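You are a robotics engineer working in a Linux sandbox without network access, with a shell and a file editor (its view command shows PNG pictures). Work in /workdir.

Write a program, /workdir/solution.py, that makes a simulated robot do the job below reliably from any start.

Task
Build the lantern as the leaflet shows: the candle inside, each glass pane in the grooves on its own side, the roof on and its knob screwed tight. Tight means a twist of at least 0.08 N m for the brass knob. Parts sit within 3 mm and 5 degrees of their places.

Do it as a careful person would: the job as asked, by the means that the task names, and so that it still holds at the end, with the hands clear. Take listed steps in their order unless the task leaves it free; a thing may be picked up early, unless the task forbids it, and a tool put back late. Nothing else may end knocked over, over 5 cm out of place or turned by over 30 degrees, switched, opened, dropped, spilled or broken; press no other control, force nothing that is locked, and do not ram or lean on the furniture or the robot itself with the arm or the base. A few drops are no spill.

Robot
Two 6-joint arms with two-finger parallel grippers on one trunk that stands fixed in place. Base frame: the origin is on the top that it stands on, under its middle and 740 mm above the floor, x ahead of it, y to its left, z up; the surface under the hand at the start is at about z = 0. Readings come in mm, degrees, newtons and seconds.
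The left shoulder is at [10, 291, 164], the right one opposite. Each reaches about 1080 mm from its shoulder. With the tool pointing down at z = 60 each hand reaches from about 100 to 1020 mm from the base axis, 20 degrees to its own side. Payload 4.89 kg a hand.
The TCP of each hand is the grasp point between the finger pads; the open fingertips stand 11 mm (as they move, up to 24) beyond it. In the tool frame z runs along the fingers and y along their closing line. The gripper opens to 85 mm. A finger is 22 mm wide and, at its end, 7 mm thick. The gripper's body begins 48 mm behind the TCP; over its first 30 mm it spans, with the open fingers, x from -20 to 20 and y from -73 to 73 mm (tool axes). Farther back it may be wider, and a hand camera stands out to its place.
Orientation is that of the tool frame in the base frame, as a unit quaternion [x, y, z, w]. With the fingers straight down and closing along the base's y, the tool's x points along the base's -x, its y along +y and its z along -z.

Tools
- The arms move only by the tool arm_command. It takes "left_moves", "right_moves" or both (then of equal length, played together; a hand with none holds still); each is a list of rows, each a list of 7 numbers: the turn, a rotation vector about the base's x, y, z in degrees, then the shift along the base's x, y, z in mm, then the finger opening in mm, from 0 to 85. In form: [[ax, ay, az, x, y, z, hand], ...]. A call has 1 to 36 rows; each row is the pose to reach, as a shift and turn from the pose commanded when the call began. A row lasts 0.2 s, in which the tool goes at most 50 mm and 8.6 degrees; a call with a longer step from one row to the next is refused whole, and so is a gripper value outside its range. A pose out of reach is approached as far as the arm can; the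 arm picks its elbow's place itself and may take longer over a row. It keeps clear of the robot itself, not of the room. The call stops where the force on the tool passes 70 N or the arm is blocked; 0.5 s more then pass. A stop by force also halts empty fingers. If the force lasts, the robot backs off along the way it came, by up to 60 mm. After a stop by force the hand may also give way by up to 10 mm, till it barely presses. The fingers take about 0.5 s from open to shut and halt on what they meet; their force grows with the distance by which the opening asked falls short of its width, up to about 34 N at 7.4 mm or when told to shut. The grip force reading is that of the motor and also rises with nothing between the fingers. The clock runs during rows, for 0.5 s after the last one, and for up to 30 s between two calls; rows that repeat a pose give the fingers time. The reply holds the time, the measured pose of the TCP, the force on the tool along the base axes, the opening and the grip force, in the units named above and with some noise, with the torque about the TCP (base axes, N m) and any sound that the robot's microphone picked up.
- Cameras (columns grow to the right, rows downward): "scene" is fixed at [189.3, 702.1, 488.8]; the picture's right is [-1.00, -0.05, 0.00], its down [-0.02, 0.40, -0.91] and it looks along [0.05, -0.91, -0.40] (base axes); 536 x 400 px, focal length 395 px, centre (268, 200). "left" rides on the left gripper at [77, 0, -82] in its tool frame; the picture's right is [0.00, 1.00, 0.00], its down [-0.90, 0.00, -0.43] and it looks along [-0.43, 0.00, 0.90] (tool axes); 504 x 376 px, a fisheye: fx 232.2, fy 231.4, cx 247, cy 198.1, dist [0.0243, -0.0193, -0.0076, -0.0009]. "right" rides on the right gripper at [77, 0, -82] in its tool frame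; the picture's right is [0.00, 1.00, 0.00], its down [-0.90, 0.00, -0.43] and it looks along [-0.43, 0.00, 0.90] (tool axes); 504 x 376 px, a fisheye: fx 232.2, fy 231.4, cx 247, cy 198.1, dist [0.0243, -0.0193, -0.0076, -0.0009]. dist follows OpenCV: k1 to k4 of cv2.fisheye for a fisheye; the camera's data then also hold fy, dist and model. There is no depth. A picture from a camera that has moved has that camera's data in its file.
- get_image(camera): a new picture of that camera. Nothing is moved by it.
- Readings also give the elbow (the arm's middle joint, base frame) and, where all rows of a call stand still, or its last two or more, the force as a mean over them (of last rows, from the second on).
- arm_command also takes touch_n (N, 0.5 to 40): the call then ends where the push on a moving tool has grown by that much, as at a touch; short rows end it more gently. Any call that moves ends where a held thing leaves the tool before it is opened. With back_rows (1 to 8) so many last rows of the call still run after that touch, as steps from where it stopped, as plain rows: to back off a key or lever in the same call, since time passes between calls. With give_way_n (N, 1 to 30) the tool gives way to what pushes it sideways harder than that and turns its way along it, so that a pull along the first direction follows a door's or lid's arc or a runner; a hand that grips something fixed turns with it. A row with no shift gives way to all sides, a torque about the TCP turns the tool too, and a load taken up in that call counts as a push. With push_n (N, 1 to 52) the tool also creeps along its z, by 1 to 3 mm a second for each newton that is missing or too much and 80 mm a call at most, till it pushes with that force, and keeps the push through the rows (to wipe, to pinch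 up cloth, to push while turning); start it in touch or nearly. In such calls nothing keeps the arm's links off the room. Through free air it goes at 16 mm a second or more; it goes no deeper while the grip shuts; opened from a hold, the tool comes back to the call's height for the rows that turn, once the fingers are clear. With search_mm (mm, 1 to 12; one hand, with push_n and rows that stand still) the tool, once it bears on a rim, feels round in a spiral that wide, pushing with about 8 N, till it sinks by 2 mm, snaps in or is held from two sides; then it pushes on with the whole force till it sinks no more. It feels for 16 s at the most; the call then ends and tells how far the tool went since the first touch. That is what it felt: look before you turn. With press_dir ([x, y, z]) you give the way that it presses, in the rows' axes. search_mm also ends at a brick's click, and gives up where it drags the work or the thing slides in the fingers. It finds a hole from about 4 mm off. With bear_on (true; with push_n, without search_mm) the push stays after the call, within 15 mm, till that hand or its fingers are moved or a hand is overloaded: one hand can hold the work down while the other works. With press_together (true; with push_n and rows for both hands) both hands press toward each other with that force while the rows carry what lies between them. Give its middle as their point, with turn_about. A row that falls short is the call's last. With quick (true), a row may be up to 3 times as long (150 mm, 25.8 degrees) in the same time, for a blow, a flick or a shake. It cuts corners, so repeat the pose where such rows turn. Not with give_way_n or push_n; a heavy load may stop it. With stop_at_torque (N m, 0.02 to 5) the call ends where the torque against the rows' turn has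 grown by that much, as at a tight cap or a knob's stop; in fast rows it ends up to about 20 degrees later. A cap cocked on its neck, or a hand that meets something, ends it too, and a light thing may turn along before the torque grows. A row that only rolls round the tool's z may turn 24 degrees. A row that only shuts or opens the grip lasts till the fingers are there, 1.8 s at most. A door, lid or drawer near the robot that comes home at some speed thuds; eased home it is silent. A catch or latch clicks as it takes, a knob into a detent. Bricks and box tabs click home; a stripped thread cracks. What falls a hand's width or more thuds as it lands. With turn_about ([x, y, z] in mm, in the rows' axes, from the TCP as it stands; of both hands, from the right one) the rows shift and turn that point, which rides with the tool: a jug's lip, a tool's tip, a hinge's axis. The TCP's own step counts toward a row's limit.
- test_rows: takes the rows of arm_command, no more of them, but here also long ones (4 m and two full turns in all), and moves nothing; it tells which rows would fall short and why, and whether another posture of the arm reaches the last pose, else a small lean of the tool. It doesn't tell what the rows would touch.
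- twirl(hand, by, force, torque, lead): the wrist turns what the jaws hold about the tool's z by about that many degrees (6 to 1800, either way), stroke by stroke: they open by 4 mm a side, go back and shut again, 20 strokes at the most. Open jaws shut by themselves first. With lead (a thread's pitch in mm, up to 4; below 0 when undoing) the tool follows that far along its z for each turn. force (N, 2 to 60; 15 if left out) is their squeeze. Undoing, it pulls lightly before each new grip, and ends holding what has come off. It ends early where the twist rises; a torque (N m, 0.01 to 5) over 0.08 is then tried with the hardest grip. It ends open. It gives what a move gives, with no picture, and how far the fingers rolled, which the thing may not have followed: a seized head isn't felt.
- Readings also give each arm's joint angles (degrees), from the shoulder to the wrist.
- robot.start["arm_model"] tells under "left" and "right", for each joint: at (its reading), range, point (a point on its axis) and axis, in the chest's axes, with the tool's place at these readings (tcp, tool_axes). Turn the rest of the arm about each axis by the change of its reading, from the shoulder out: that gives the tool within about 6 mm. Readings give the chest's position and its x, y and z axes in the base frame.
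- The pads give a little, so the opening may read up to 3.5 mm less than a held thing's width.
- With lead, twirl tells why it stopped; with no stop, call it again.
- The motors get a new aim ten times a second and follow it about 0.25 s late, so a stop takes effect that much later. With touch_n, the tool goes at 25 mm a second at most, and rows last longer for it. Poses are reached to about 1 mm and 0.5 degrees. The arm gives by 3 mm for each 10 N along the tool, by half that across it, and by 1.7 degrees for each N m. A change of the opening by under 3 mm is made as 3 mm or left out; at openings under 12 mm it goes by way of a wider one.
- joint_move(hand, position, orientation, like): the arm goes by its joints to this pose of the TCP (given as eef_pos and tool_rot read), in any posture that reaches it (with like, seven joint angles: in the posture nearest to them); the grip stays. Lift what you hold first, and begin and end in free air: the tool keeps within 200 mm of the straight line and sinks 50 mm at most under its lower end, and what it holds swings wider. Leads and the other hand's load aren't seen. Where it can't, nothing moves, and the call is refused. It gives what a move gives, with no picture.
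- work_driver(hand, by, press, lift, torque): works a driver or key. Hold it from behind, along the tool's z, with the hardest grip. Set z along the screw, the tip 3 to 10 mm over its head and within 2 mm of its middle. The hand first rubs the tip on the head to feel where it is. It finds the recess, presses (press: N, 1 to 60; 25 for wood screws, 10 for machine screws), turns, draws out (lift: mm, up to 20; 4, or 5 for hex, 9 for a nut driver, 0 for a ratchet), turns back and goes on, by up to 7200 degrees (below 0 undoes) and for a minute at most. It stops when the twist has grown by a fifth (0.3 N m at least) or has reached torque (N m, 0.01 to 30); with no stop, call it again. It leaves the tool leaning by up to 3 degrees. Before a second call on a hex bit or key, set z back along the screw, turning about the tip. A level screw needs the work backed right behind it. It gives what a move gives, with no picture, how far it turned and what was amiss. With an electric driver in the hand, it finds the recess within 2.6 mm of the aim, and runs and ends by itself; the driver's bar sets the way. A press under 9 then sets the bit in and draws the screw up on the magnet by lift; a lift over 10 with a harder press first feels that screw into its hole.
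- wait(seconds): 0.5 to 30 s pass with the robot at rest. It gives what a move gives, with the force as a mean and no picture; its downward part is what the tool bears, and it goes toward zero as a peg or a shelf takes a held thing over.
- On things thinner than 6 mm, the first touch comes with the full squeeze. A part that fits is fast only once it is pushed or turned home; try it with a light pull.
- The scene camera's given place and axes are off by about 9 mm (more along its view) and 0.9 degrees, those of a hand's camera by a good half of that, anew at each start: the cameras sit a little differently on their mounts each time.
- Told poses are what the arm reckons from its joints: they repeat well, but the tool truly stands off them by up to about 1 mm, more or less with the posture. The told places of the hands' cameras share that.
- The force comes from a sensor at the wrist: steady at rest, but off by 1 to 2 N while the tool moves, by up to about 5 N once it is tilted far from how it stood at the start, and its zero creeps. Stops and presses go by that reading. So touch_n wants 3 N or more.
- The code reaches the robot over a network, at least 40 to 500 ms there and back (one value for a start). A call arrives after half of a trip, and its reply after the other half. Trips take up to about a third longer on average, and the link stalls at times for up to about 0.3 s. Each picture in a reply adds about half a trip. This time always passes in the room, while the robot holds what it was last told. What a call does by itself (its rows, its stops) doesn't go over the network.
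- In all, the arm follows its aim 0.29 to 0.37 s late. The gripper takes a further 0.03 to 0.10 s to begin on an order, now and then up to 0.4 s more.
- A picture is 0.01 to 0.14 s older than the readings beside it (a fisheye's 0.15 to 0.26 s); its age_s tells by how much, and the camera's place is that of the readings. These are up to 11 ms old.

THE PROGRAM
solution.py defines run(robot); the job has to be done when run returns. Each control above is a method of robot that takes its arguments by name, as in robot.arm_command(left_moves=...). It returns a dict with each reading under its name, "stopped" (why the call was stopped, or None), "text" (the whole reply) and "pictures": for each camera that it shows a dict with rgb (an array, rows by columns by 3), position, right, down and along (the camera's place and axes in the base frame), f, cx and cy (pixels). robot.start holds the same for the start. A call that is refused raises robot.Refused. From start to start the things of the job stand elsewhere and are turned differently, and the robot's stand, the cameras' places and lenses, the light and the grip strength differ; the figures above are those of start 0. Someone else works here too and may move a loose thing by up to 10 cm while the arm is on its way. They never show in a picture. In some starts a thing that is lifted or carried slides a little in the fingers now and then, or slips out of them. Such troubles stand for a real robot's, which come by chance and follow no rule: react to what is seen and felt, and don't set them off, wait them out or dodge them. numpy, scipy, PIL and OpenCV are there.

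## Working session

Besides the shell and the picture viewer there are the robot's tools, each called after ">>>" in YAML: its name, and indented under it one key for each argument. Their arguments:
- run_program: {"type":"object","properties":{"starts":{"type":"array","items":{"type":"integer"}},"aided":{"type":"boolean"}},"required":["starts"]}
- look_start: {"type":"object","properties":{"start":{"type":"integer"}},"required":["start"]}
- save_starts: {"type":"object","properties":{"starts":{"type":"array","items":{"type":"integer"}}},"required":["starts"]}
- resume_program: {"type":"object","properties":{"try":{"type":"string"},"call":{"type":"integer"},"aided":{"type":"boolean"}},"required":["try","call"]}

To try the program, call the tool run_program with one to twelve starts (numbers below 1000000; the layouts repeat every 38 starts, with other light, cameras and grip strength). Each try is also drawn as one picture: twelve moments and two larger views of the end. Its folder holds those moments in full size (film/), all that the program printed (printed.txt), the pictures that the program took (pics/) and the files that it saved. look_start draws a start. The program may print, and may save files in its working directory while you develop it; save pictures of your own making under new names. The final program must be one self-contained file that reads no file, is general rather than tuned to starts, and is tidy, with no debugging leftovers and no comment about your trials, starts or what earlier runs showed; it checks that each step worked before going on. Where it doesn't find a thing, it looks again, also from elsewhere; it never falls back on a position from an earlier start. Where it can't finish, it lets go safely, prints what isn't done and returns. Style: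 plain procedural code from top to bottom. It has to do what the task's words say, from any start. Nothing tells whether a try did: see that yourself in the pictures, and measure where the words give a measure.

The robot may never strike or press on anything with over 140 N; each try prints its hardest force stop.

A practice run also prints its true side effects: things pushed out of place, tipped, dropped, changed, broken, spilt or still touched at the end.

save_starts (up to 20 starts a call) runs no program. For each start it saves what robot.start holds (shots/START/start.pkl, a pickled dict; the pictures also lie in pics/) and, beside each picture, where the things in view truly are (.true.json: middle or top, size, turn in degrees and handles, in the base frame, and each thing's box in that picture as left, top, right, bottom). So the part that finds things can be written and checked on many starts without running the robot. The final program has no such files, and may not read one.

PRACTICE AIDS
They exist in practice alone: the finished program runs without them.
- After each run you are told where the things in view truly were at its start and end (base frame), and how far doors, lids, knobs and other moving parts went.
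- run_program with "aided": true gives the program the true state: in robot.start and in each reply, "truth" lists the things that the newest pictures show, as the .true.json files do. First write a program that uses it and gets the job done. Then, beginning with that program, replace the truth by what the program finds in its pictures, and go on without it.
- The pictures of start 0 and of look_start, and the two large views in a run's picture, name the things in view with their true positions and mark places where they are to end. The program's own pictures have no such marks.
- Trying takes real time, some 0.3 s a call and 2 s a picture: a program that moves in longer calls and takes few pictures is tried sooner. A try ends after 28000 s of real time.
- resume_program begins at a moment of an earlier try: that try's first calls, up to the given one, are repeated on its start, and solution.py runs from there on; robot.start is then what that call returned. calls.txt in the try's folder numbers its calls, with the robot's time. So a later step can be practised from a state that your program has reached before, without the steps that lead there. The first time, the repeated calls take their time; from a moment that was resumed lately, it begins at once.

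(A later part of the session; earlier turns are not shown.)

```bash
cd /workdir; cat dev/fit.py dev/survey.py
```

```text
# ---------------------------------------------------------------- fitting a thing's edges to pictures

def box(x, y, low, high):
    return lattice([-x, x], [-y, y], [low, high])


def turned_body(*profile):
    return np.concatenate([ring(radius, z, 36) for radius, z in profile])


BODIES = {"post": np.r_[box(8, 8, 2.5, 130), box(5.5, 5.5, 0, 1)], "pane": box(41, 1.5, 0, 108), "roof": box(60, 60, 0, 13),
          "candle": turned_body((19, 0), (19, 16)),
          "knob": turned_body((7.5, 0), (11, 9.5), (12.8, 13), (12.8, 18), (11.8, 22), (9.5, 25), (6, 26))}
HOLDER_TOP = {"post": 22, "pane": 20}
ENDS = {"post": (8, 2.5, 130, (-6, -4.5, 4.5, 6)), "pane": (41, 0, 108, (-0.6, 0, 0.6))}


def edge_points(corners, centre, pitch=0.75):
    """Points along a closed polygon; each row is the point, the edge's direction and its outer side."""
    rows = []
    for a, b in zip(corners, np.roll(corners, -1, 0)):
        count = max(1, int(np.linalg.norm(b - a) / pitch))
        points = a + (b - a) * ((np.arange(count) + 0.5) / count)[:, None]
        rows.append(np.stack(np.broadcast_arrays(points, (b - a) / np.linalg.norm(b - a), points - centre), 1))
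    return np.concatenate(rows)


def outline(body, eye):
    """Silhouette of a convex body as seen from the eye."""
    centre = body.mean(0)
    axes = np.linalg.svd((centre - eye)[None])[2]
    local = (body - eye) @ axes.T
    hull = cv2.convexHull((local[:, 1:] / local[:, :1]).astype(np.float32), returnPoints=False)[:, 0]
    return edge_points(body[hull], centre)


def free_sockets():
    return [socket for socket in SOCKETS if not any(np.allclose(socket, place) for place in state["built"].values())]


def in_holder(pose):
    return 3 < pose[2, 3] < 9 and lean_of(pose) < 10


def body_of(name, pose):
    """The points that span a thing, without the foot that a holder or the base hides."""
    body = BODIES[kind(name)].copy()
    if kind(name) in ("post", "pane") and in_holder(pose):
        body[:, 2] = np.maximum(body[:, 2], HOLDER_TOP[kind(name)] - pose[2, 3])
    return body


def edges_of(name, pose, eye):
    """Edges of a thing that show from the eye, in its own frame; the lantern's are those of its upper parts."""
    eye = apply(np.linalg.inv(pose), eye)
    if name != "base":
        return outline(body_of(name, pose), eye)
    tops = ["roof"] if "roof" in state["built"] else [post for post in POSTS if post in state["built"]]
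    return np.concatenate([outline(apply(state["built"][top], body_of(top, state["built"][top])), eye) for top in tops] +
                          [edge_points(apply(socket, ring(11.67, 18, 4, 45)), apply(socket, 18 * UP))
                           for socket in free_sockets()])


def lantern_at(pose):
    return {"base": pose, **{name: pose @ place for name, place in state["built"].items()}}


def screens_for(name, pose, view):
    """Blocks that may hide a thing which stands at the pose."""
    if name == "base":
        return blocks({**state["things"], **view["load"], **lantern_at(pose)})
    return blocks({**state["things"], **view["load"]}, [name]) + blocks({name: pose})[1:]


def shade_of(name, pose, view):
    """A picture in which the thing is darker than what lies around it."""
    rgb = view["rgb"].astype(np.float32)
    if kind(name) == "post" and lean_of(pose) > 30:
        return np.log(rgb + 6) @ np.float32([-1, 2, -1])
    if name == "roof" or name == "base" and "roof" in state["built"]:
        return -np.log((rgb[..., 0] + 6) / (rgb[..., 1] + 6)) - 0.2 * np.log(rgb.mean(2) + 6)
    if kind(name) in ("base", "post"):
        return rgb.max(2) / np.percentile(rgb.max(2), 75)
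    if name == "candle":
        return -0.5 * rgb[..., 2] / np.percentile(rgb[..., 2], 75)
    channel, sign = {"red": (0, -1), "green": (0, 1), "blue": (2, -1), "yellow": (2, 1), "knob": (2, 1)}[name]
    return sign * np.log((rgb[..., channel] + 20) / (rgb[..., 1] + 20))


def find_edges(view, shade, edges, reach):
    """For each model point, the nearby pixel at which the shade rises most toward the outer side."""
    pixels = project(view, edges[:, 0])
    along = project(view, edges[:, 0] + 0.1 * edges[:, 1]) - pixels
    along /= np.linalg.norm(along, axis=1)[:, None] + 1e-9
    normal = along[:, ::-1] * [1, -1]
    normal *= np.sign(((project(view, edges[:, 0] + 0.01 * edges[:, 2]) - pixels) * normal).sum(1))[:, None]
    offsets = np.arange(-reach - 1, reach + 1.01, 0.25)
    spots = pixels[:, None] + offsets[None, :, None] * normal[:, None]
    profile = sum(sample(shade, spots + k * along[:, None], cv2.INTER_CUBIC) for k in (-0.8, 0, 0.8)) / 3
    rise = cv2.GaussianBlur(profile[:, 4:] - profile[:, :-4], (9, 1), 1.5)
    offsets = offsets[2:-2]
    best = np.argmax((rise * (1 - 0.4 * (offsets / (reach + 1)) ** 2))[:, 1:-1], 1) + 1
    before, peak, after = (rise[np.arange(len(best)), best + k] for k in (-1, 0, 1))
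    bend = np.minimum(before - 2 * peak + after, -1e-9)
    found = offsets[best] + 0.25 * np.clip((before - after) / (2 * bend), -2, 2)
    return pixels + normal * found[:, None], normal, (peak > 0.03) & (np.abs(found) < reach)


def fit_edges(views, name, pose, spread, reaches=(5, 2.5, 1.5), about=None):
    """Pose at which a thing's edges lie on the pictured ones, and for each view the share of its edges that do.

    spread tells how far it may be off along and about its own axes, or those of the frame about.
    """
    spread, about = vec(*spread), pose if about is None else about
    free = np.flatnonzero(spread)
    shades = [shade_of(name, pose, view) for view in views]

    def posed(values):
        full = np.zeros(6)
        full[free] = values[:-1]
        return moved(pose, about, full[:3], full[3:])

    def distances(values):
        return [((project(view, apply(posed(values), points)) - pixels) * normal).sum(1) + values[-1]
                for view, points, pixels, normal in seen]

    def misfit(values):
        apart = np.concatenate(distances(values)) / scatter
        return np.r_[np.sign(apart) * np.sqrt(np.log1p(apart ** 2) * 20 / len(apart)), values / np.r_[spread[free], 0.3]]

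    values = np.zeros(len(free) + 1)
    for reach in reaches:
        seen, totals, now, scatter = [], [], posed(values), reach / 4
        for view, shade in zip(views, shades):
            edges = edges_of(name, now, view["pose"][:3, 3])
            points = apply(now, edges[:, 0])
            chosen = np.unique(np.round(project(view, points)), axis=0, return_index=True)[1]
            edges = edges[chosen[unhidden(view, points[chosen], screens_for(name, now, view))]]
            if len(edges):
                placed = edges @ now[:3, :3].T + [now[:3, 3], np.zeros(3), np.zeros(3)]
                pixels, normal, good = find_edges(view, shade, placed, reach)
                seen.append((view, edges[good, 0], pixels[good], normal[good]))
                totals.append(len(edges))
        if sum(len(entry[1]) for entry in seen) < 15:
            return pose, np.zeros(1)
        values = least_squares(misfit, values, max_nfev=15).x
    state["last_fit"] = (views, seen, posed(values), values)
    return posed(values), np.array([(np.abs(apart) < 0.8).sum() for apart in distances(values)]) / np.maximum(totals, 15)


def colour_steps(view, points, offsets):
    """How sharply the colour changes down the picture through the points, where it does not do so beside them."""
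    light, pixels = np.log(view["rgb"].astype(np.float32) + 20), project(view, points)
    beside = np.array([pixels[np.argmin(pixels[:, 0])] - [5, 0], pixels[np.argmax(pixels[:, 0])] + [5, 0]])
    profiles = [sample(light, line[:, None] + offsets[:, None] * [0, 1], cv2.INTER_CUBIC).mean(0) for line in (pixels, beside)]
    inner, outer = (cv2.GaussianBlur(np.gradient(profile, offsets, axis=0), (1, 21), 3) for profile in profiles)
    steps = np.minimum(np.linalg.norm(inner, axis=1), np.linalg.norm(inner - outer, axis=1))
    return np.sqrt(steps / (steps.max() + 0.02))


def fit_ends(view, name, pose, about, spread):
    """Pose of a long part that the hand's camera sees end-on, from the three corners that show.

    spread tells how far it may be off along x and z and about y of the frame about.
    """
    half, foot, top, across = ENDS[kind(name)]
    foot = max(foot, body_of(name, pose)[:, 2].min())
    facing = pose @ standing([0, 0, 0], 90 * round(heading(apply(np.linalg.inv(pose), view["pose"][:3, 3])) / 90))
    trials = lattice(np.linspace(-2.5, 2.5, 15), np.linspace(-4.8, 0.2, 76), np.linspace(-2.5, 2.5, 61)) * spread
    sine, cosine = np.sin(np.radians(trials[:, 2])), np.cos(np.radians(trials[:, 2]))
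    score = np.exp(-(trials[:, 1:] / [1.5, 0.7]) ** 2) @ [0.05, 0.4] - np.abs(trials / spread) ** [2, 1, 2] @ [0.08, 0.1, 0.08]
    offsets = np.arange(-70, 70, 0.25)
    for x, z, weight, blur in ((half, foot, 1.7, 0.1), (half, top, 1, 7), (-half, top, 1, 7)):
        a, b, c = apply(np.linalg.inv(about) @ facing, [x, 0, z])
        corners = np.stack([trials[:, 0] + a * cosine + c * sine, b + 0 * sine, trials[:, 1] + c * cosine - a * sine], 1)
        rows = (project(view, apply(about, corners)) - project(view, apply(about, [a, b, c])))[:, 1]
        steps = gaussian_filter1d(colour_steps(view, apply(facing, lattice([x], across, [z])), offsets), blur)
        score += weight * np.interp(rows, offsets, steps, 0, 0)
    x, z, pitch = trials[np.argmax(score)]
    return moved(pose, about, [x, 0, z], [0, pitch, 0])


def groove_evidence(views, pose):
    """For each side of a post, how strongly the pictures show a groove there."""
    evidence = np.zeros(4)
    for view in views:
        light = np.log(view["rgb"].astype(np.float32).mean(2) + 6)
        for side in range(4):
            face = pose @ standing([0, 0, 0], 90 * side)
            eye = apply(np.linalg.inv(face), view["pose"][:3, 3])
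            lines = [lattice([5, 6, 7], [0], [130])]
            if eye[0] > 40:
                lines.append(lattice([8], [0], np.arange(80, 128, 4)))
            for line in lines:
                points = apply(face, line + lattice([0], [0, -5, 5], [0])[:, None])
                seen = unhidden(view, points[0], blocks(state["things"]))
                middle, left, right = sample(light, project(view, points))
                if seen.any():
                    evidence[side] += np.minimum(np.abs(middle - left), np.abs(middle - right))[seen].mean()
    return evidence


def turn_to_grooves(views, pose):
    """A post's pose, turned so that its two grooves face along its own x and y."""
    evidence = groove_evidence(views, pose)
    lead = evidence - np.roll(evidence, 2)
    sureness = np.minimum(lead, np.roll(lead, -1))
    if sureness.max() < 0.05:
        raise Trouble("cannot tell where a post's grooves are")
    return pose @ standing([0, 0, 0], 90 * np.argmax(sureness))

# ---------------------------------------------------------------- surveying the table

YAWS = {"base": range(0, 90, 4), "roof": range(0, 90, 5), "pane": range(0, 180, 5), "leaflet": range(-140, -39, 3)}
LEAST_SCORE = {"base": 0.5, "roof": 0.55, "pane": 0.25, "post": 0.5, "candle": 0.45, "knob": 0.3, "leaflet": 1.3}
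HOLDER = {"post": "rack", "pane": "tray"}
FIRST_GUESSES = {"post": [(0, yaw) for yaw in (0, 18, -18, 36, -36)], "pane": [(0, 0), (4, 0), (-4, 0), (0, 6), (0, -6)]}
OVERVIEWS = [(230, 0, 330), (330, 280, 310), (460, 280, 350), (420, 40, 350)]


def spread_of(name, shift):
    """How far a standing thing may be off: in place, in lean and in yaw."""
    return shift, shift, 0, 2.0 * (kind(name) == "pane"), 0, 0 if name in ("candle", "knob") else shift


def best_fit(views, name, pose, shift, reaches=(5, 2.5, 1.5)):
    """The best of the fits that begin a little to the sides of the pose or turned from it."""
    starts = [pose @ standing([0, y, 0], yaw) for y, yaw in FIRST_GUESSES.get(kind(name), [(0, 0)])]
    return max((fit_edges(views, name, start, spread_of(name, shift), reaches) for start in starts), key=lambda fit: fit[1].mean())


def refine(name, pose, views):
    """Fit a roughly placed thing to the views that are nearest to it."""
    centre = apply(pose, UP * BLOCKS[kind(name)][-1][3])[None]
    views = [view for view in views if unhidden(view, centre, screens_for(name, pose, view))[0] or name == "base"]
    views = sorted(views, key=lambda view: np.linalg.norm(view["pose"][:3, 3] - centre))[:5]
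    return best_fit(views, name, pose, 10, (7, 4, 2, 1.5))


def stand_on_table_or_holder(name, pose, views):
    """Fit a thing at the heights at which it can stand: a pane in its tray, a post in its rack or on the table."""
    heights = {"pane": [6], "post": [6, 0, 22]}.get(kind(name), [0])
    return max((refine(name, at_level(pose, z), views) for z in heights), key=lambda fit: fit[1].mean() + 0.09 * in_holder(fit[0]))


def record(name, pose):
    things = state["things"]
    things.update(lantern_at(pose) if name == "base" else {name: pose})
    if kind(name) in HOLDER and name not in state["doubtful"] and in_holder(pose):
        things[f"{HOLDER[kind(name)]} of {name}"] = standing(at_height(pose[:3, 3], 0), yaw_of(pose))


def lantern_marks():
    if "roof" in state["built"]:
        return [(colour, weight, apply(state["built"]["roof"], points)) for colour, weight, points in marks_of("roof")]
    marks = marks_of("base")
    for name, place in state["built"].items():
        if kind(name) == "post":
            marks += [(colour, weight, apply(place, points)) for colour, weight, points in marks_of(name)]
    total = sum(max(0, weight) for _, weight, _ in marks)
    return [(colour, weight / total, points) for colour, weight, points in marks]


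def find_all(views):
    """Find the lantern, the leaflet and all loose parts anew in the views."""
    things, middle = state["things"], vec(340, -20, 0)
    earlier, state["views"] = things.get("base"), views
    held = [state[hand]["held"]["name"] for hand in HANDS if state[hand]["held"]]
    loose = [name for name in ("roof", *PANES, *POSTS[::-1], "candle", "knob") if name not in state["built"] and name not in held]
    for name in ("base", "leaflet", *state["built"], *loose):
        things.pop(name, None)
    pose, score = best_match(survey_grid(views, middle, vec(440, 640), 7, []), marks_of("leaflet"), YAWS["leaflet"])
    if score > LEAST_SCORE["leaflet"]:
        things["leaflet"] = pose @ frame(133 * UP, turn([54, 0, 0]))
    grid = survey_grid(views, middle, vec(360, 620), 4, blocks(things, [n for n in things if n != "leaflet"]))
    yaws = YAWS["base"] if earlier is None else yaw_of(earlier) + np.arange(-44, 45, 4)
    pose, score = best_match(grid, lantern_marks(), yaws)
    if score < LEAST_SCORE["base"] * (0.7 if state["built"] else 1):
        if earlier is not None:
            record("base", earlier)
        raise Trouble("the base is not to be seen")
    record("base", refine("base", pose, views)[0])
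    taken = [(things["base"][:3, 3], 75), (np.zeros(3), 65)] + [(state[hand]["shoulder"], 85) for hand in HANDS]
    for name in loose:
        if name == "candle" or name == "knob" and "candle" not in loose:
            grid = survey_grid(views, middle, vec(360, 620), 4, blocks(things))
        misleading = []
        while name not in things and len(misleading) < 3:
            pose, score = best_match(grid, marks_of(name), YAWS.get(kind(name), [0]), taken + misleading)
            if score < LEAST_SCORE[kind(name)]:
                break
            misleading.append((pose[:3, 3], 25))
            pose, shares = stand_on_table_or_holder(name, pose, views)
            if shares.mean() > 0.3:
                record(name, pose)
                taken.append((pose[:3, 3], 28))


def overview(hand, attempt):
    """Pictures of the hand's half of the table from above; each attempt takes them from other places."""
    views, aside = [], spin(100 * attempt) @ vec(0, 70 * (attempt > 0), 0)
    for x, y, z in OVERVIEWS:
        pose = pointing_down((vec(x, y, z) + aside) * [1, SIDE[hand], 1], 0)
        if clearance(hand, [pose], state[hand]["gap"], load=load_of(hand))[0] > 0:
            travel(hand, pose)
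            views.append(look(hand))
    return views


def calibrate_camera(hand):
    side, views = SIDE[hand], []
    for x, y, z, yaw in ((330, 100, 330, 0), (300, 100, 200, 110), (300, 100, 200, 0), (300, 100, 200, -110), (300, 0, 200, 0)):
        go(hand, pointing_down([x, y * side, z], yaw * side))
        views.append(look(hand))
    fix, matches = calibrate(views)
    if matches < 100:
        raise Trouble(f"the {hand} camera's pictures of the table do not agree")
    state[hand]["fix"] = fix
    return [{**view, **corrected(view["picture"], fix)} for view in views]


def first_survey():
    """Calibrate both hand cameras and take pictures of the whole table."""
    for hand in HANDS:
        go(hand, raised(state[hand]["aim"], 330))
    go("right", pointing_down([330, -250, 400], 0), parked("right"))
    views = calibrate_camera("left")
    go("left", pointing_down([280, 120, 380], 0), parked("left"))
    views += calibrate_camera("right")
    return views + overview("right", 0) + overview("left", 0)
```

```bash
cd /workdir; cat dev/job.py
```

```text
# ---------------------------------------------------------------- choosing how to move a part

GRIP_HEIGHT = {"candle": 28.5, "post": 110, "pane": 94, "roof": 56, "knob": 26}
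GRIP_EVERY = {"candle": 15, "post": 90, "pane": 180, "roof": 90, "knob": 15}
WIDTH = {"candle": 37, "post": 16, "pane": 3, "roof": 28, "knob": 25.5}
OPENING = {"candle": 58, "post": 36, "pane": 24, "roof": 50, "knob": 45}
DEPTH = {"candle": 7, "post": 18, "pane": 112, "roof": 9, "knob": 5}
LOOK_FROM = {"candle": 15, "post": 65, "pane": 30, "roof": 20, "knob": 15}
TOUCH = {"candle": 4, "post": 7, "pane": 5, "roof": 6, "knob": 4}
PLAY = {"candle": 1.2, "post": 1.8, "pane": 1.2, "roof": 1.1, "knob": 1.1}
SHORTFALL = {"candle": 4, "post": 6, "pane": 10, "roof": 3, "knob": 1.8}
SEARCHES = ([(0, 0), (1.2, 0), (-1.2, 0), (0, 0.8), (0, -0.8), (0, 0)],
            [(0, 0), (2.4, 0), (-2.4, 0), (1, 1), (-1, -1), (1, -1), (-1, 1), (0, 1.8), (0, -1.8), (0, 0)])


def grips_of(name):
    """Poses of the tool, in the part's frame, at which it can hold the part; each with its lean."""
    return [(abs(lean), pointing_down([0, 0, GRIP_HEIGHT[kind(name)] - 12], yaw) @
             frame([0, 0, 0], turn([0, lean, 0])) @ frame(-12 * UP))
            for lean in (0, -15, 15, -28) for yaw in range(0, 360, GRIP_EVERY[kind(name)])]


def places_of(name, first_side=None):
    """Poses in the base's frame at which the part is where it belongs."""
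    if kind(name) == "post":
        return free_sockets()
    if kind(name) == "pane":
        side = 90 * (PANES.index(name) + (state["first side"] if first_side is None else first_side))
        return [standing(spin(side) @ vec(0, -45, 22), side + flip) for flip in (0, 180)]
    height = {"candle": 22, "roof": 125, "knob": 184}[name]
    return [standing(height * UP, yaw) for yaw in range(0, 360, 90 if name == "roof" else 60)]


def column_room(hand, poses, name, grips):
    """Room for the hand on its way straight between each of the poses and the height at which it carries the part."""
    level, gap = travel_height(GRIP_HEIGHT[kind(name)]), OPENING[kind(name)]
    lower = [shifted(pose, UP * t * max(0, level - pose[2, 3])) for pose in poses for t in (0, 0.25, 0.55)]
    loads = [load_spheres(name, grip) for grip in grips]
    return np.minimum(clearance(hand, lower, gap, [name]).reshape(-1, 3).min(1),
                      clearance(hand, [raised(pose, level) for pose in poses], gap, [name], loads))


def turn_cost(a, b):
    return 0.008 * abs(wrap(heading(a[:3, 1]) - heading(b[:3, 1])))


def best_place(hand, name, grip, places):
    """Merit of the best of the places for a part that is held with this grip, and that place."""
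    poses = [state["things"]["base"] @ place @ grip for place in places]
    room = column_room(hand, poses, name, [grip])
    merits = [min(r, 12) - turn_cost(pose, pointing_down([0, 0, 0], 0)) for r, pose in zip(room, poses)]
    return max(merits), places[int(np.argmax(merits))]


def best_grip(name, places):
    """Merit of the best way to take the part to one of the places, with the hand and the grip for it."""
    best = (-np.inf, None, None)
    for hand in HANDS:
        grips = grips_of(name)
        poses = [state["things"][name] @ grip for _, grip in grips]
        rooms = column_room(hand, poses, name, [grip for _, grip in grips])
        merits = [min(room, 12) - 0.4 * lean - turn_cost(pose, state[hand]["aim"]) - (state[hand]["aim"][2, 3] > 600) * 2
                  - 4 * sum(gap_between(pose, failed)[1] < 20 for failed in state["failed grips"])
                  for room, (lean, _), pose in zip(rooms, grips, poses)]
        for k in np.argsort(merits)[::-1]:
            if merits[k] > best[0]:
                shortage = min(0, best_place(hand, name, grips[k][1], places)[0] - 10)
                best = max(best, (merits[k] + shortage, hand, grips[k][1]), key=lambda way: way[0])
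    return best


def roomiest(hand, poses):
    """The first of the poses that leaves the hand enough room, or else the one that leaves most."""
    load = load_of(hand)
    poses = [raised(pose, travel_height(hang_of(pose, load))) for pose in poses]
    return poses[int(np.argmax(np.minimum(clearance(hand, poses, state[hand]["gap"], load=load), 10)))]


def level_shift(pose, x, y):
    """The tool's pose shifted along the level directions of its own x and y."""
    across = pose[:3, 1] * [1, 1, 0]
    return shifted(pose, x * np.cross(UP, across) + y * across)


# ---------------------------------------------------------------- taking a part

def locate(name, views, shift, least=0.35):
    """Correct the pose of a thing that stands about where it was last seen."""
    pose, shares = fit_edges(views, name, state["things"][name], spread_of(name, shift))
    if shares.min() < least:
        raise Trouble(f"the {name} is not where it was")
    record(name, pose)
    return pose


def holds(hand):
    return abs(reading(hand, "finger_gap") - state[hand]["held"]["width"]) < 2


def check_hold(hand):
    if not holds(hand):
        raise Trouble(f"the {state[hand]['held']['name']} is not between the fingers")


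def look_at_load(hand, lifted=True):
    """Take a picture and correct from it how the part sits in the fingers; once lifted, it may slide down or swing."""
    check_hold(hand)
    held, view = state[hand]["held"], look(hand)
    name, across = held["name"], view["tool"][:3, 1]
    pose = view["load"][name]
    pads = frame(apply(pose, UP * (GRIP_HEIGHT[kind(name)] - 10)), np.stack([np.cross(across, UP), across, UP], 1))
    x, z, pitch = (0.4, 6, 5) if lifted else (1.2, 0.3, 0.05)
    if kind(name) in ENDS:
        pose = fit_ends(view, name, pose, pads, vec(x, z, pitch / 2))
        pose = fit_edges([view], name, pose, (0, 0.4, 0, 0.2, 0, 0.4), (2.5, 1.5), pads)[0]
    else:
        yaw, pitch = float(name == "roof"), pitch * (name != "knob")
        starts = [moved(pose, pads, [0, 0, dz], [0, angle, 0]) for dz, angle in ((0, 0), (-z, 0), (0, 2 * pitch), (0, -2 * pitch))]
        slid, better = max((fit_edges([view], name, start, (x, 0.4, z, 0.3, pitch, 4 * yaw), (10, 5, 2.5, 1.5), pads)
                            for start in starts), key=lambda fit: fit[1][0])
        pose, share = fit_edges([view], name, pose, (x, 0.4, 0.3, 0.2, 0.1, yaw), (2.5, 1.5), pads)
        if better[0] > share[0] + 0.1:
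            pose = slid
    held["grip"] = np.linalg.inv(pose) @ view["tool"]
    view["load"][name] = pose
    return view


def upright_grip(pose, grip):
    """The tool's pose for a grip on a part that leans a little: at its place on the part, but not leaning with it."""
    return frame(apply(pose, grip[:3, 3]), spin(yaw_of(pose)) @ grip[:3, :3])


def approach(hand, name, grip):
    """Look at the part from aside and from above; returns its pose and that of the tool for this grip."""
    things, on_table = state["things"], not state[OTHER[hand]]["held"]
    goal = things[name] @ grip
    travel(hand, roomiest(hand, [level_shift(goal, x, y) for x in (-30, 0, 30) for y in (65, -65)]), gap=OPENING[kind(name)])
    views = [look(hand)]
    if on_table:
        seen = refine(name, things[name], views)[0]
        things[name] = seen @ standing([0, 0, 0], 90 * round(wrap(yaw_of(things[name]) - yaw_of(seen)) / 90))
    travel(hand, shifted(upright_grip(locate(name, views, 2), grip), 52 * UP))
    views.append(look(hand))
    if on_table and kind(name) in HOLDER:
        things[name] = best_fit(views, name, things[name], 4)[0]
    pose = locate(name, views if kind(name) == "pane" else views[1:], 2)
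    if kind(name) == "post":
        things[name] = turn_to_grooves(views, pose)
    return things[name], upright_grip(pose, grip)


def weight_on(hand):
    order("wait", seconds=0.6)
    return -reading(hand, "wrist_force")[2]


def grasp(hand, name, pose, goal, origin):
    """Come down over the part to the goal and shut the fingers; origin is where it can be set down again."""
    settle(hand, shifted(goal, 45 * UP), np.zeros(3), 0.7)
    state[hand]["unloaded"] = weight_on(hand)
    go(hand, shifted(state[hand]["aim"], -45 * UP), step=5, touch_n=6)
    state["doubtful"].add(name)
    go(hand, gap=0, rest=2)
    state[hand]["held"] = {"name": name, "grip": centred(tool_pose(hand), pose, name), "from": origin,
                           "width": WIDTH[kind(name)], "offers": []}


def take(name):
    """Grip the part in the way that suits its place best, and lift it."""
    things = state["things"]
    if name == PANES[0]:
        state["first side"] = max(range(4), key=lambda side: min(
            best_grip(pane, places_of(pane, side))[0] for pane in PANES if pane in things))
    for _ in range(2):
        merit, hand, grip = best_grip(name, places_of(name))
        if merit < -16:
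            raise Trouble(f"no arm can get at the {name}")
        state["hand"] = hand
        pose, goal = approach(hand, name, grip)
        if best_place(hand, name, np.linalg.inv(pose) @ goal, places_of(name))[0] > min(merit, 4):
            break
    state["failed grips"].append(goal)
    grasp(hand, name, pose, goal, goal)
    origin = state[hand]["aim"]
    things.pop(name)
    look_at_load(hand, lifted=False)
    go(hand, shifted(origin, 24 * UP), step=4, rest=0)
    if kind(name) in HOLDER and weight_on(hand) - state[hand]["unloaded"] > 2.9:
        move(hand, origin, step=4, touch_n=6)
        let_go(hand)
        raise Trouble(f"the {HOLDER[kind(name)]} came up with the {name}")
    check_hold(hand)
    state["failed grips"].clear()


def let_go(hand):
    """Open the fingers a little wider than what is between them."""
    state[hand]["held"] = None
    move(hand, shifted(state[hand]["aim"], 0.6 * UP), gap=min(85.0, float(reading(hand, "finger_gap")) + 17), rest=2)


def centred(tool, pose, name):
    """The grip on a part that stood at the pose, once the pads have centred and straightened it."""
    grip = np.linalg.inv(pose) @ tool
    across = grip[:3, 1] * [1, 1, 0]
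    if kind(name) in ("post", "pane"):
        across = np.round(across)
    across /= np.linalg.norm(across)
    axes = turn(np.degrees(np.cross(grip[:3, 1], across))) @ grip[:3, :3]
    return frame(grip[:3, 3] - across * (grip[:3, 3] @ across), axes)


# ---------------------------------------------------------------- putting a part in

def settle(hand, goal, point, tolerance):
    """Bring a point that rides with the tool over its goal, trying out the arm's small steps."""
    aim, lags, tried = goal, [], []
    for _ in range(6):
        go(hand, aim)
        reached = apply(tool_pose(hand), point)
        error = np.linalg.norm((reached - apply(goal, point))[:2])
        if error < tolerance:
            return
        tried.append((error, aim))
        lags.append((reached - apply(aim, point)) * [1, 1, 0])
        aim = shifted(goal, -np.mean(lags, 0))
    go(hand, min(tried, key=lambda entry: entry[0])[1])


def seat_for(name, place, views):
    """Where the part has to go: a pane between its two posts as they stand, any other part by the base."""
    seat = state["things"]["base"] @ place
    if kind(name) != "pane":
        return seat
    tops = []
    for post in sorted(POSTS, key=lambda post: np.linalg.norm(state["things"][post][:3, 3] - seat[:3, 3]))[:2]:
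        pose, _ = fit_edges(views, post, state["things"][post], (0.3, 0.3, 0, 0.25, 0.25, 1), (2, 1.5))
        tops.append(apply(pose, 130 * UP))
    yaw = yaw_of(seat) + wrap(heading(tops[1] - tops[0]) - yaw_of(seat), 180)
    return standing(at_height(np.mean(tops, 0), seat[2, 3]), yaw)


def way_in(hand, name, seat):
    """Poses of the tool that take the part from just above the rim to a little below its seat.

    A pane dips one corner into its groove first, eases that post outward and levels out. It then weaves
    to and fro, so that an edge that rides on the lip of its groove drops in.
    """
    grip, depth = state[hand]["held"]["grip"], DEPTH[kind(name)]
    poses = [shifted(seat, UP * (depth + 5)) @ grip]
    if kind(name) == "pane":
        entries = [[seat @ frame([side * (41 + x), 0, depth + z], turn([0, side * tilt, 0])) @ frame([-41 * side, 0, 0]) @ grip
                    for x, z, tilt in ((-1.8, 5, 6), (-1.8, -5, 6), (1.6, -5, 6), (1.6, -5, 0), (0, -7, 0))] for side in (1, -1)]
        stages = max(entries, key=lambda stages: clearance(hand, stages[:2], 3).min())
        poses = stages[:1] + [pose for a, b in zip(stages, stages[1:]) for pose in steps_between(a, b, 1.2, 0.8)]
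        poses += [seat @ frame([0, 2.5 * np.sin(k * np.pi / 6), depth - 7 - k]) @ grip for k in range(1, 25)]
        depth -= 36
    heights = np.r_[np.arange(depth + 4, depth - 6, -1), np.arange(depth - 6, 10, -3), np.arange(min(depth - 6, 10), -6, -1)]
    return poses + [shifted(seat, UP * height) @ grip for height in heights]


def sink(hand, name, seat, poses):
    """Lower the part through the poses till it touches; returns how far above its seat it is then."""
    grip = state[hand]["held"]["grip"]
    settle(hand, poses[0], np.linalg.inv(grip)[:3, 3], 0.3)
    lag = (state[hand]["aim"] - poses[0])[:3, 3]
    move(hand, *[shifted(pose, lag) for pose in poses[1:]], rest=0, touch_n=TOUCH[kind(name)])
    check_hold(hand)
    return (tool_pose(hand) @ np.linalg.inv(grip))[2, 3] - seat[2, 3]


def feel_in(hand, name, place, search):
    """Look from close by and try the offsets of the search in turn; returns whether the part has gone in."""
    held, depth = state[hand]["held"], DEPTH[kind(name)]
    hover = shifted(state["things"]["base"] @ place @ held["grip"], UP * (depth + LOOK_FROM[kind(name)]))
    asides = [level_shift(hover, 0, side * 14 * (kind(name) in ENDS)) for side in (1, -1)]
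    travel(hand, min(asides, key=lambda pose: gap_between(pose, state["things"]["base"])[0]))
    views = [look_at_load(hand)]
    if name != "roof":
        locate("base", views, 1.0, 0.3)
    seat, rim = seat_for(name, place, views), depth
    way = way_in(hand, name, seat)
    go(hand, at_level(way[0], hover[2, 3]), rest=0)
    for x, y in PLAY[kind(name)] * np.array(search):
        poses = [level_shift(pose, x, y) for pose in way]
        above = sink(hand, name, seat, poses)
        if above < rim - depth + SHORTFALL[kind(name)]:
            return True
        rim = max(rim, above)
        go(hand, raised(state[hand]["aim"], poses[0][2, 3]), step=4, rest=0)
        if kind(name) == "pane" and above < depth - 15:
            break
    return False


def shows(name, pose, views):
    """Whether the pictures show the part at the pose: a pane by its colour, any other part by its edges."""
    if kind(name) == "pane":
        points = apply(pose, lattice([-28, -14, 0, 14, 28], [0], [40, 70, 98]))
        screens = blocks(state["things"], [name])
        return votes(views, points[None], screens)[..., COLOURS.index(name)].mean() > 0.12
    found, shares = fit_edges(views, name, pose, spread_of(name, 2), (3, 1.5))
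    return shares.max() > 0.45 and gap_between(found, pose)[0] < 5


def put(hand):
    """Carry the held part to the lantern, feel it into its place, let go and see that it has stayed there."""
    things, held = state["things"], state[hand]["held"]
    name = held["name"]
    place = best_place(hand, name, held["grip"], places_of(name))[1]
    back = -150 if name == "roof" else -60
    for search in SEARCHES:
        centre = frame(things["base"][:3, 3], (things["base"] @ place @ held["grip"])[:3, :3])
        shifts = ((back, 0), (back, 60), (back, -60), (0, back), (0, -back), (0, 0))
        travel(hand, roomiest(hand, [level_shift(centre, x, y) for x, y in shifts]))
        locate("base", [look_at_load(hand)], 4)
        if feel_in(hand, name, place, search):
            break
    else:
        raise Trouble(f"the {name} does not go in")
    let_go(hand)
    things[name] = things["base"] @ place
    above = shifted(state[hand]["aim"], 52 * UP)
    go(hand, above, step=15)
    if kind(name) == "pane":
        travel(hand, roomiest(hand, sorted([level_shift(above, 0, y) for y in (65, -65)],
                                           key=lambda pose: -gap_between(pose, things["base"])[0])))
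    if not shows(name, things[name], [look(hand)]):
        raise Trouble(f"the {name} is not to be seen in its place")
    state["built"][name] = place


def tighten(hand):
    """Screw the knob down till the wrist feels it go tight."""
    things, built = state["things"], state["built"]
    for _ in range(6):
        poses = [pointing_down(things["knob"][:3, 3] + UP * GRIP_HEIGHT["knob"], yaw) for yaw in range(0, 360, 30)]
        room = np.minimum(column_room(hand, poses, "knob", []), 60)
        goal = poses[int(np.argmax(room + np.roll(room, 2) + np.roll(room, -2)))]
        travel(hand, shifted(goal, 45 * UP), gap=OPENING["knob"])
        view = look(hand)
        locate("base", [view], 4)
        if not shows("knob", things["knob"], [view]):
            del built["knob"]
            raise Trouble("the knob is not on the roof")
        goal = frame(things["knob"][:3, 3] + UP * GRIP_HEIGHT["knob"], goal[:3, :3])
        settle(hand, shifted(goal, 30 * UP), np.zeros(3), 0.4)
        go(hand, shifted(state[hand]["aim"], -31 * UP), step=5, touch_n=6)
        reply = order("twirl", hand=hand, by=900, force=15, torque=0.12, lead=1.0)
        state[hand].update(aim=tool_pose(hand), gap=OPENING["knob"])
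        built["knob"] = raised(shifted(built["knob"], -UP * abs(reply.get("fingers rolled", 0)) / 360), 178)
        record("base", things["base"])
        go(hand, shifted(state[hand]["aim"], 45 * UP), step=15)
        if "torque asked for" in (reply["stopped"] or ""):
            state["tight"] = True
            return
    raise Trouble("the knob does not go tight")
```

```bash
cd /workdir; cat dev/fallen.py dev/rescue.py dev/main.py
```

```text
# ---------------------------------------------------------------- finding a part that has fallen

COLOUR_OF = {"candle": "white", "post": "walnut", "roof": "copper", "knob": "yellow"}
WAIST = {"candle": 8, "post": 65, "pane": 54, "roof": 41, "knob": 15.5}
PIECES = {"post": [BODIES["post"]], "pane": [BODIES["pane"]], "candle": [BODIES["candle"][::3]],
          "roof": [np.r_[BODIES["roof"], ring(14, 30)], np.r_[ring(14, 30), ring(14, 52)]],
          "knob": [np.r_[ring(7, 0), ring(7, 10)], BODIES["knob"][36::3]]}


def waist_of(name, pose):
    return pose @ frame(UP * WAIST[kind(name)])


def tilt_of(pose):
    return float(np.degrees(np.arccos(np.clip(pose[2, 2], -1, 1))))


def spot_fallen(name, views):
    """Where the part's colour shows on the table, for a post also the way in which it lies, and how well it shows."""
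    colour, yaws = COLOUR_OF.get(kind(name), name), [0]
    if kind(name) == "post":
        inner, outer = lattice([-54, -27, 0, 27, 54], [0], [14]), lattice([-40, 0, 40], [-26, 26], [14])
        yaws = range(0, 180, 6)
    else:
        radius = {"pane": 34, "roof": 45, "candle": 10, "knob": 6}[kind(name)]
        inner, outer = ring(radius, 14), ring(2 * radius + 12, 14)
    grid = survey_grid(views, vec(340, -20, 0), vec(380, 640), 4, blocks(state["things"], [name]))
    pose, score = best_match(grid, [(colour, 1, inner), (colour, -0.7, outer)], yaws)
    return at_level(pose, 14), score


def paint(canvas, view, name, pose, value):
    """Fill the part's silhouette."""
    for piece in PIECES[kind(name)]:
        pixels = np.round(8 * project(view, apply(pose, piece))).astype(np.int32)
        cv2.fillConvexPoly(canvas, cv2.convexHull(pixels), value, shift=3)
    return canvas


def gain_map(name, view):
    """For each pixel, what speaks for or against the part being there; nothing does where other parts are."""
    likeness = colour_maps(view)[..., COLOURS.index(COLOUR_OF.get(kind(name), name))]
    pixels = np.dstack(np.indices(likeness.shape)[::-1])
    gain = ((likeness - 0.4) * unhidden(view, on_level(view, pixels, 10))).astype(np.float32)
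    for other, pose in state["things"].items():
        if other in PARTS and other != name:
            paint(gain, view, other, pose, 0)
    return gain


def search_pose(name, views, spot):
    """The pose near the spot in which the part covers most of its colour, by drawing ever closer guesses."""
    random, gains = np.random.default_rng(0), [gain_map(name, view) for view in views]

    def rated(pose):
        pose = shifted(pose, -UP * min(0, apply(pose, np.concatenate(PIECES[kind(name)]))[:, 2].min()))
        masks = [paint(np.zeros(gain.shape, np.uint8), view, name, pose, 1) for view, gain in zip(views, gains)]
        return sum(cv2.mean(gain, mask)[0] * cv2.countNonZero(mask) for gain, mask in zip(gains, masks)), pose

    turns = [*Rotation.random(300, random).as_matrix(), *(turn(random.normal(0, 8, 3)) for _ in range(30)),
             *(turn(random.normal(0, 8, 3)) @ turn([0, 90, 0]) @ spin(90) for _ in range(70))]
    guesses = [rated(spot @ frame(random.normal(0, 6, 3), axes) @ frame(-UP * WAIST[kind(name)])) for axes in turns]
    for size in np.geomspace(1, 0.05, 14):
        guesses = sorted(guesses, key=lambda guess: -guess[0])[:12]
        guesses += [rated(moved(pose, waist_of(name, pose), random.normal(0, 10 * size, 3), random.normal(0, 25 * size, 3)))
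                    for _, pose in guesses for _ in range(14)]
    return max(guesses, key=lambda guess: guess[0])[1]


def fit_fallen(name, pose, views):
    spread = (3, 3, 3, 5, 5, 5 * (name not in ("knob", "candle")))
    pose, shares = fit_edges(views, name, pose, spread, (4, 2.5, 1.5), waist_of(name, pose))
    if shares.mean() < 0.3:
        raise Trouble(f"cannot make out how the {name} lies")
    return pose


def top_evidence(name, pose, view):
    """How much the view speaks for the part's top being where the pose has it.

    A pane has its white blossom above the middle. A post's grooves run out at its top and end short of its foot.
    """
    if kind(name) == "pane":
        points = [apply(pose, lattice(range(-12, 13, 4), [0], heights)) for heights in (range(62, 75, 3), range(34, 47, 3))]
        upper, lower = votes([view], np.array(points), [])[..., COLOURS.index("white")].mean(1)
        return upper - lower
    across = np.cross(apply(np.linalg.inv(pose), view["pose"][:3, 3]), UP)
    strip = apply(pose, np.arange(130)[:, None, None] * UP + np.linspace(-10, 10, 41)[:, None] * across / np.linalg.norm(across))
    if not unhidden(view, strip[[10, 120], 20], blocks(state["things"], [name])).all():
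        return 0.0
    light = sample(np.log(view["rgb"].astype(np.float32).mean(2) + 6), project(view, strip), cv2.INTER_CUBIC)
    top, foot = (np.max(np.minimum(line[:-10], line[10:]) - line[5:-5]) for line in (light[114:126].mean(0), light[4:16].mean(0)))
    return top - foot


def right_way_up(name, pose, views):
    if kind(name) not in HOLDER:
        return pose
    evidence = sum(top_evidence(name, pose, view) for view in views)
    if abs(evidence) < 0.15:
        raise Trouble(f"cannot tell the top of the {name} from its foot")
    return pose if evidence > 0 else moved(pose, waist_of(name, pose), [0, 0, 0], [180, 0, 0])


def side_looks(middle, direction):
    """Poses of the tool, the lowest first, from which its camera looks at the middle slantwise from that direction."""
    return [pointing_down(at_height(middle + spin(direction) @ vec(0.9 * (height + 70), 0, 0), height), direction + 180 + yaw)
            @ frame([-CAMERA_AT[0], 0, 0]) for height in (60, 95, 130, 190) for yaw in (0, 45, -45, 80, -80)]


def examine(name, spot):
    """Look at the spot from above and from two sides; returns the part's pose and the views."""
    rounds = [[pointing_down(at_height(spot[:3, 3] + offset, 195), yaw) for yaw in (0, 60, -60, 120, -120)]
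              for offset in ring(70, 0, 3)]
    hand = state["hand"] = max(HANDS, key=lambda hand: sum(min(clearance(hand, poses, 85).max(), 60) for poses in rounds))
    views = []
    for poses in rounds:
        if clearance(hand, poses, 85).max() > 0:
            travel(hand, roomiest(hand, poses), gap=85)
            views.append(look(hand))
    if not views:
        raise Trouble(f"no arm can get at the {name}")
    pose = state["things"][name] = search_pose(name, views, spot)
    spot = standing(waist_of(name, pose)[:3, 3], heading(pose[:3, 2]))
    for side in (90, -90):
        for goal in side_looks(spot[:3, 3], yaw_of(spot) + side):
            if clearance(hand, [shifted(goal, rise * UP) for rise in (0, 40, 80, 130)], 85).min() > 10:
                travel(hand, goal)
                views.append(look(hand))
                break
    return right_way_up(name, fit_fallen(name, search_pose(name, views, spot), views), views), views

# ---------------------------------------------------------------- picking up a part that has fallen

SIDE_WIDTH = {"candle": 37, "post": 16, "pane": 82, "roof": 28, "knob": 15}
SIDE_HEIGHTS = {"candle": [-5], "post": [65, 45, 25], "pane": [54, 40, 26], "roof": [], "knob": [-2]}
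SIDE_DEPTH = {"candle": 15, "post": 17, "pane": 11, "knob": 15}
RESTING = {"candle": 19, "post": 8, "pane": 1.5, "roof": 0, "knob": 12.8}
TAKEN_HIGHER = {"knob": 8}


def laid(name, pose):
    """The pose of a lying part with its x made level and its y up, and flat on the table if it nearly is."""
    middle, slope = waist_of(name, pose)[:3, 3], 90 - tilt_of(pose)
    if abs(slope) < 4 and middle[2] < RESTING[kind(name)] + 7:
        middle, slope = at_height(middle, RESTING[kind(name)]), 0
    return frame(middle, spin(heading(pose[:3, 2]) + 90) @ turn([90 - slope, 0, 0])) @ frame(-UP * WAIST[kind(name)])


def side_grips(name):
    """Poses of the tool, in the frame of a laid part, at which it holds the part with its camera toward the foot."""
    return [frame([0, SIDE_DEPTH[kind(name)], height], spin(-90) @ turn([0, 90, 0])) for height in SIDE_HEIGHTS[kind(name)]]


def pick_room(hand, name, goal, gap):
    """Room for the hand on its way along its own z to the goal; little if the tool leans far."""
    poses = [goal @ frame(-back * UP) for back in (3, 25, 55)]
    poses += [raised(poses[-1], height) for height in (140, travel_height(60))]
    return min(clearance(hand, poses, gap, [name]).min(), 50 - tilt_of(goal @ frame([0, 0, 0], DOWN)), 12)


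def drag_free(name, pose):
    """Press the shut fingers on the part and draw it to where it has more room."""
    body = apply(pose, np.concatenate(PIECES[kind(name)]))
    rim = np.concatenate([at_height(point, 0) + (body.mean(0) - point) * [t, t, 0] + 5 * UP for point in body for t in (0, 0.5)])
    obstacles = blocks(state["things"], [name]) + STAND

    def room_after(shift):
        spheres = [[(*(point + t * shift), 0)] for point in rim.reshape(-1, 3) for t in (0.3, 0.6, 1)]
        return np.minimum(from_blocks(np.array(spheres), obstacles), 30).mean()

    shift = max(ring(45, 0, 16), key=room_after)
    presses = [pointing_down(at_height(body.mean(0), body[:, 2].max() + 30), yaw) for yaw in range(0, 360, 30)]
    room, hand, press = max(((min(pick_room(hand, name, pose, 0) for pose in (press, shifted(press, shift))), hand, press)
                             for hand in HANDS for press in presses), key=lambda way: way[0] - turn_cost(way[2], state[way[1]]["aim"]))
    if room < 0:
        raise Trouble(f"no arm can get at the {name}")
    state["hand"] = hand
    travel(hand, press, gap=0)
    move(hand, at_level(press, 20), step=3, touch_n=3.5)
    move(hand, shifted(state[hand]["aim"], shift), step=5, push_n=4)
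    state[hand]["aim"] = tool_pose(hand)
    go(hand, shifted(state[hand]["aim"], 40 * UP))


def pick_up(name, pose, views):
    """Grip a part that leans by its top and one that lies by its sides; returns whether there was room for that."""
    lying, gap = tilt_of(pose) > 40, OPENING[kind(name)]
    width, grips = WIDTH[kind(name)], [grip for _, grip in grips_of(name)]
    offers = dict.fromkeys(HANDS, [])
    if lying:
        if kind(name) == "pane" and abs(pose[2, 0]) > 0.12:
            return False
        higher = [shifted(grip, UP * TAKEN_HIGHER.get(name, 0)) for lean, grip in grips_of(name) if lean == 0]
        offers = {hand: [(best_place(OTHER[hand], name, grip, places_of(name))[0], grip) for grip in higher] for hand in HANDS}
        width, grips = SIDE_WIDTH[kind(name)], side_grips(name)
        gap, pose = min(85, width + 12), laid(name, pose)
    ways = []
    for hand in HANDS:
        for grip in grips:
            placing = max(merit for merit, _ in offers[hand]) if lying else best_place(hand, name, grip, places_of(name))[0]
            room = pick_room(hand, name, pose @ grip, gap)
            if room > 1.5 and all(gap_between(pose @ grip, failed)[0] > 8 for failed in state["failed grips"]):
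                ways.append((room + min(placing, 8) + 0.02 * grip[2, 3] + (hand == state["hand"]), hand, grip))
    if not ways:
        return False
    _, hand, grip = max(ways, key=lambda way: way[0])
    state["hand"] = hand
    travel(hand, pose @ grip @ frame(-55 * UP), gap=gap)
    views = [look(hand)]
    pose = fit_edges(views, name, pose, (2, 0.3, 2, 0.2, 2, 0) if lying else (2, 2, 0.3, 0.2, 0.2, 2), (3, 1.5), waist_of(name, pose))[0]
    goal = pose @ grip
    state["failed grips"].append(goal)
    settle(hand, goal @ frame(-12 * UP), np.zeros(3), 0.5)
    if move(hand, state[hand]["aim"] @ frame(UP * (12 + 6 * lying)), step=2, touch_n=4) and kind(name) != "pane":
        go(hand, state[hand]["aim"] @ frame(-2.5 * UP))
    go(hand, gap=0, rest=2)
    deeper = (np.linalg.inv(goal) @ tool_pose(hand))[2, 3]
    state[hand]["held"] = {"name": name, "grip": grip @ frame(deeper * UP), "from": state[hand]["aim"], "width": width,
                           "offers": offers[hand]}
    state["things"].pop(name)
    check_hold(hand)
    go(hand, shifted(state[hand]["aim"], 30 * UP), step=5)
    check_hold(hand)
    state["failed grips"].clear()
    return True


def hand_over(giver):
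    """Hold the part upright for the other hand, which takes it by its top."""
    things, taker, held = state["things"], OTHER[giver], state[giver]["held"]
    name = held["name"]
    travel(giver, frame([380, 0, 350], spin(-30 * SIDE[giver]) @ turn([0, 90, 0])))
    check_hold(giver)
    things[name] = tool_pose(giver) @ np.linalg.inv(held["grip"])

    def best_offer():
        rooms = clearance(taker, [things[name] @ grip for _, grip in held["offers"]], OPENING[kind(name)], [name])
        return things[name] @ held["offers"][np.argmax(np.minimum(rooms, 12) + [merit for merit, _ in held["offers"]])][1]

    for _ in range(2):
        pose, goal = approach(taker, name, np.linalg.inv(things[name]) @ best_offer())
        if gap_between(goal, best_offer())[1] < 45:
            break
    grasp(taker, name, pose, goal, held["from"])
    check_hold(taker)
    let_go(giver)
    state["hand"] = taker
    go(giver, state[giver]["aim"] @ frame(-70 * UP), step=15)
    make_way_for(taker)
    things.pop(name)
    look_at_load(taker, lifted=False)


def recover(name):
    """Find a part that may have fallen, and pick it up unless it stands upright."""
    things = state["things"]
    spot, score = spot_fallen(name, state["views"])
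    if score < 0.5 and name in things:
        if kind(name) == "post":
            return state["doubtful"].discard(name)
        spot = waist_of(name, things[name])
    elif score < 0.3:
        raise Trouble(f"the {name} is not to be seen")
    things.pop(name, None)
    pose, views = examine(name, spot)
    things[name] = pose
    upright, shares = stand_on_table_or_holder(name, standing(pose[:3, 3], yaw_of(pose)), views)
    if tilt_of(pose) < 20 and shares.mean() > 0.5:
        state["doubtful"].discard(name)
        record(name, upright)
    elif not pick_up(name, pose, views):
        drag_free(name, pose)
        raise Trouble(f"the {name} had to be drawn into the open")

# ---------------------------------------------------------------- the job

def begin(robot):
    state.update({"robot": robot, "reply": robot.start, "things": {}, "built": {}, "failed grips": [],
                  "doubtful": set(), "hand": "right", "tight": False})
    for hand in HANDS:
        pose = tool_pose(hand)
        state[hand] = {"aim": pose, "gap": 85.0, "fix": np.zeros(12), "held": None,
                       "mount": axes_of(robot.start["pictures"][hand]).T @ pose[:3, :3],
                       "shoulder": vec(*robot.start["arm_model"][hand]["point"][0]) + robot.start["chest position"]}


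def take_stock(name, attempt):
    """After a mishap: keep hold of what is still held, go up and find everything anew."""
    order("wait", seconds=1.0)
    for hand in HANDS:
        if state[hand]["held"]:
            state["things"].pop(name, None)
            if not holds(hand):
                let_go(hand)
    hand = state["hand"]
    views = overview(hand, attempt)
    if not state[hand]["held"]:
        views += overview(OTHER[hand], attempt)
    find_all(views)
    if name not in state["things"] and not state[hand]["held"]:
        for place in places_of(name):
            if name not in state["built"] and mark_score(name, state["things"]["base"] @ place, views) > 0.35:
                state["built"][name] = place
                record("base", state["things"]["base"])


def next_part():
    return next((name for name in PARTS if name not in state["built"]), "knob")


def work_on(name):
    """Do what is next to do for the part."""
    held = state[state["hand"]]["held"]
    if held and held["offers"]:
        hand_over(state["hand"])
    elif held:
        put(state["hand"])
    elif name in state["built"]:
        tighten(state["hand"])
    elif name in state["doubtful"] or name not in state["things"]:
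        recover(name)
    else:
        take(name)


def build(views):
    """Put the parts in, one by one; after a mishap look round and go on from how things are then."""
    mishaps, sure = dict.fromkeys(PARTS, 0), True
    while not state["tight"] and mishaps[next_part()] < 8:
        name = next_part()
        try:
            if not sure:
                take_stock(name, mishaps[name] - 1)
            elif "base" not in state["things"]:
                find_all(views)
            else:
                work_on(name)
            sure = True
        except Trouble as trouble:
            print(f"At the {name}: {trouble}.")
            mishaps[name] += 1
            sure = False


def withdraw():
    """Set down what is still held and take the hand out of the way."""
    hand = state["hand"]
    held = state[hand]["held"]
    if held:
        travel(hand, shifted(held["from"], 25 * UP))
        move(hand, shifted(held["from"], -2 * UP), step=2, touch_n=4)
        let_go(hand)
    travel(hand, parked(hand))


def run(robot):
    begin(robot)
    try:
        build(first_survey())
        withdraw()
    except Trouble as trouble:
        print(f"Stopped: {trouble}.")
    missing = [name for name in PARTS if name not in state["built"]]
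    if missing:
        print("Not done: these parts are not in the lantern:", ", ".join(missing))
    print("The lantern is built and its knob is tight." if state["tight"] else "Not done: the knob is not screwed tight.")
```

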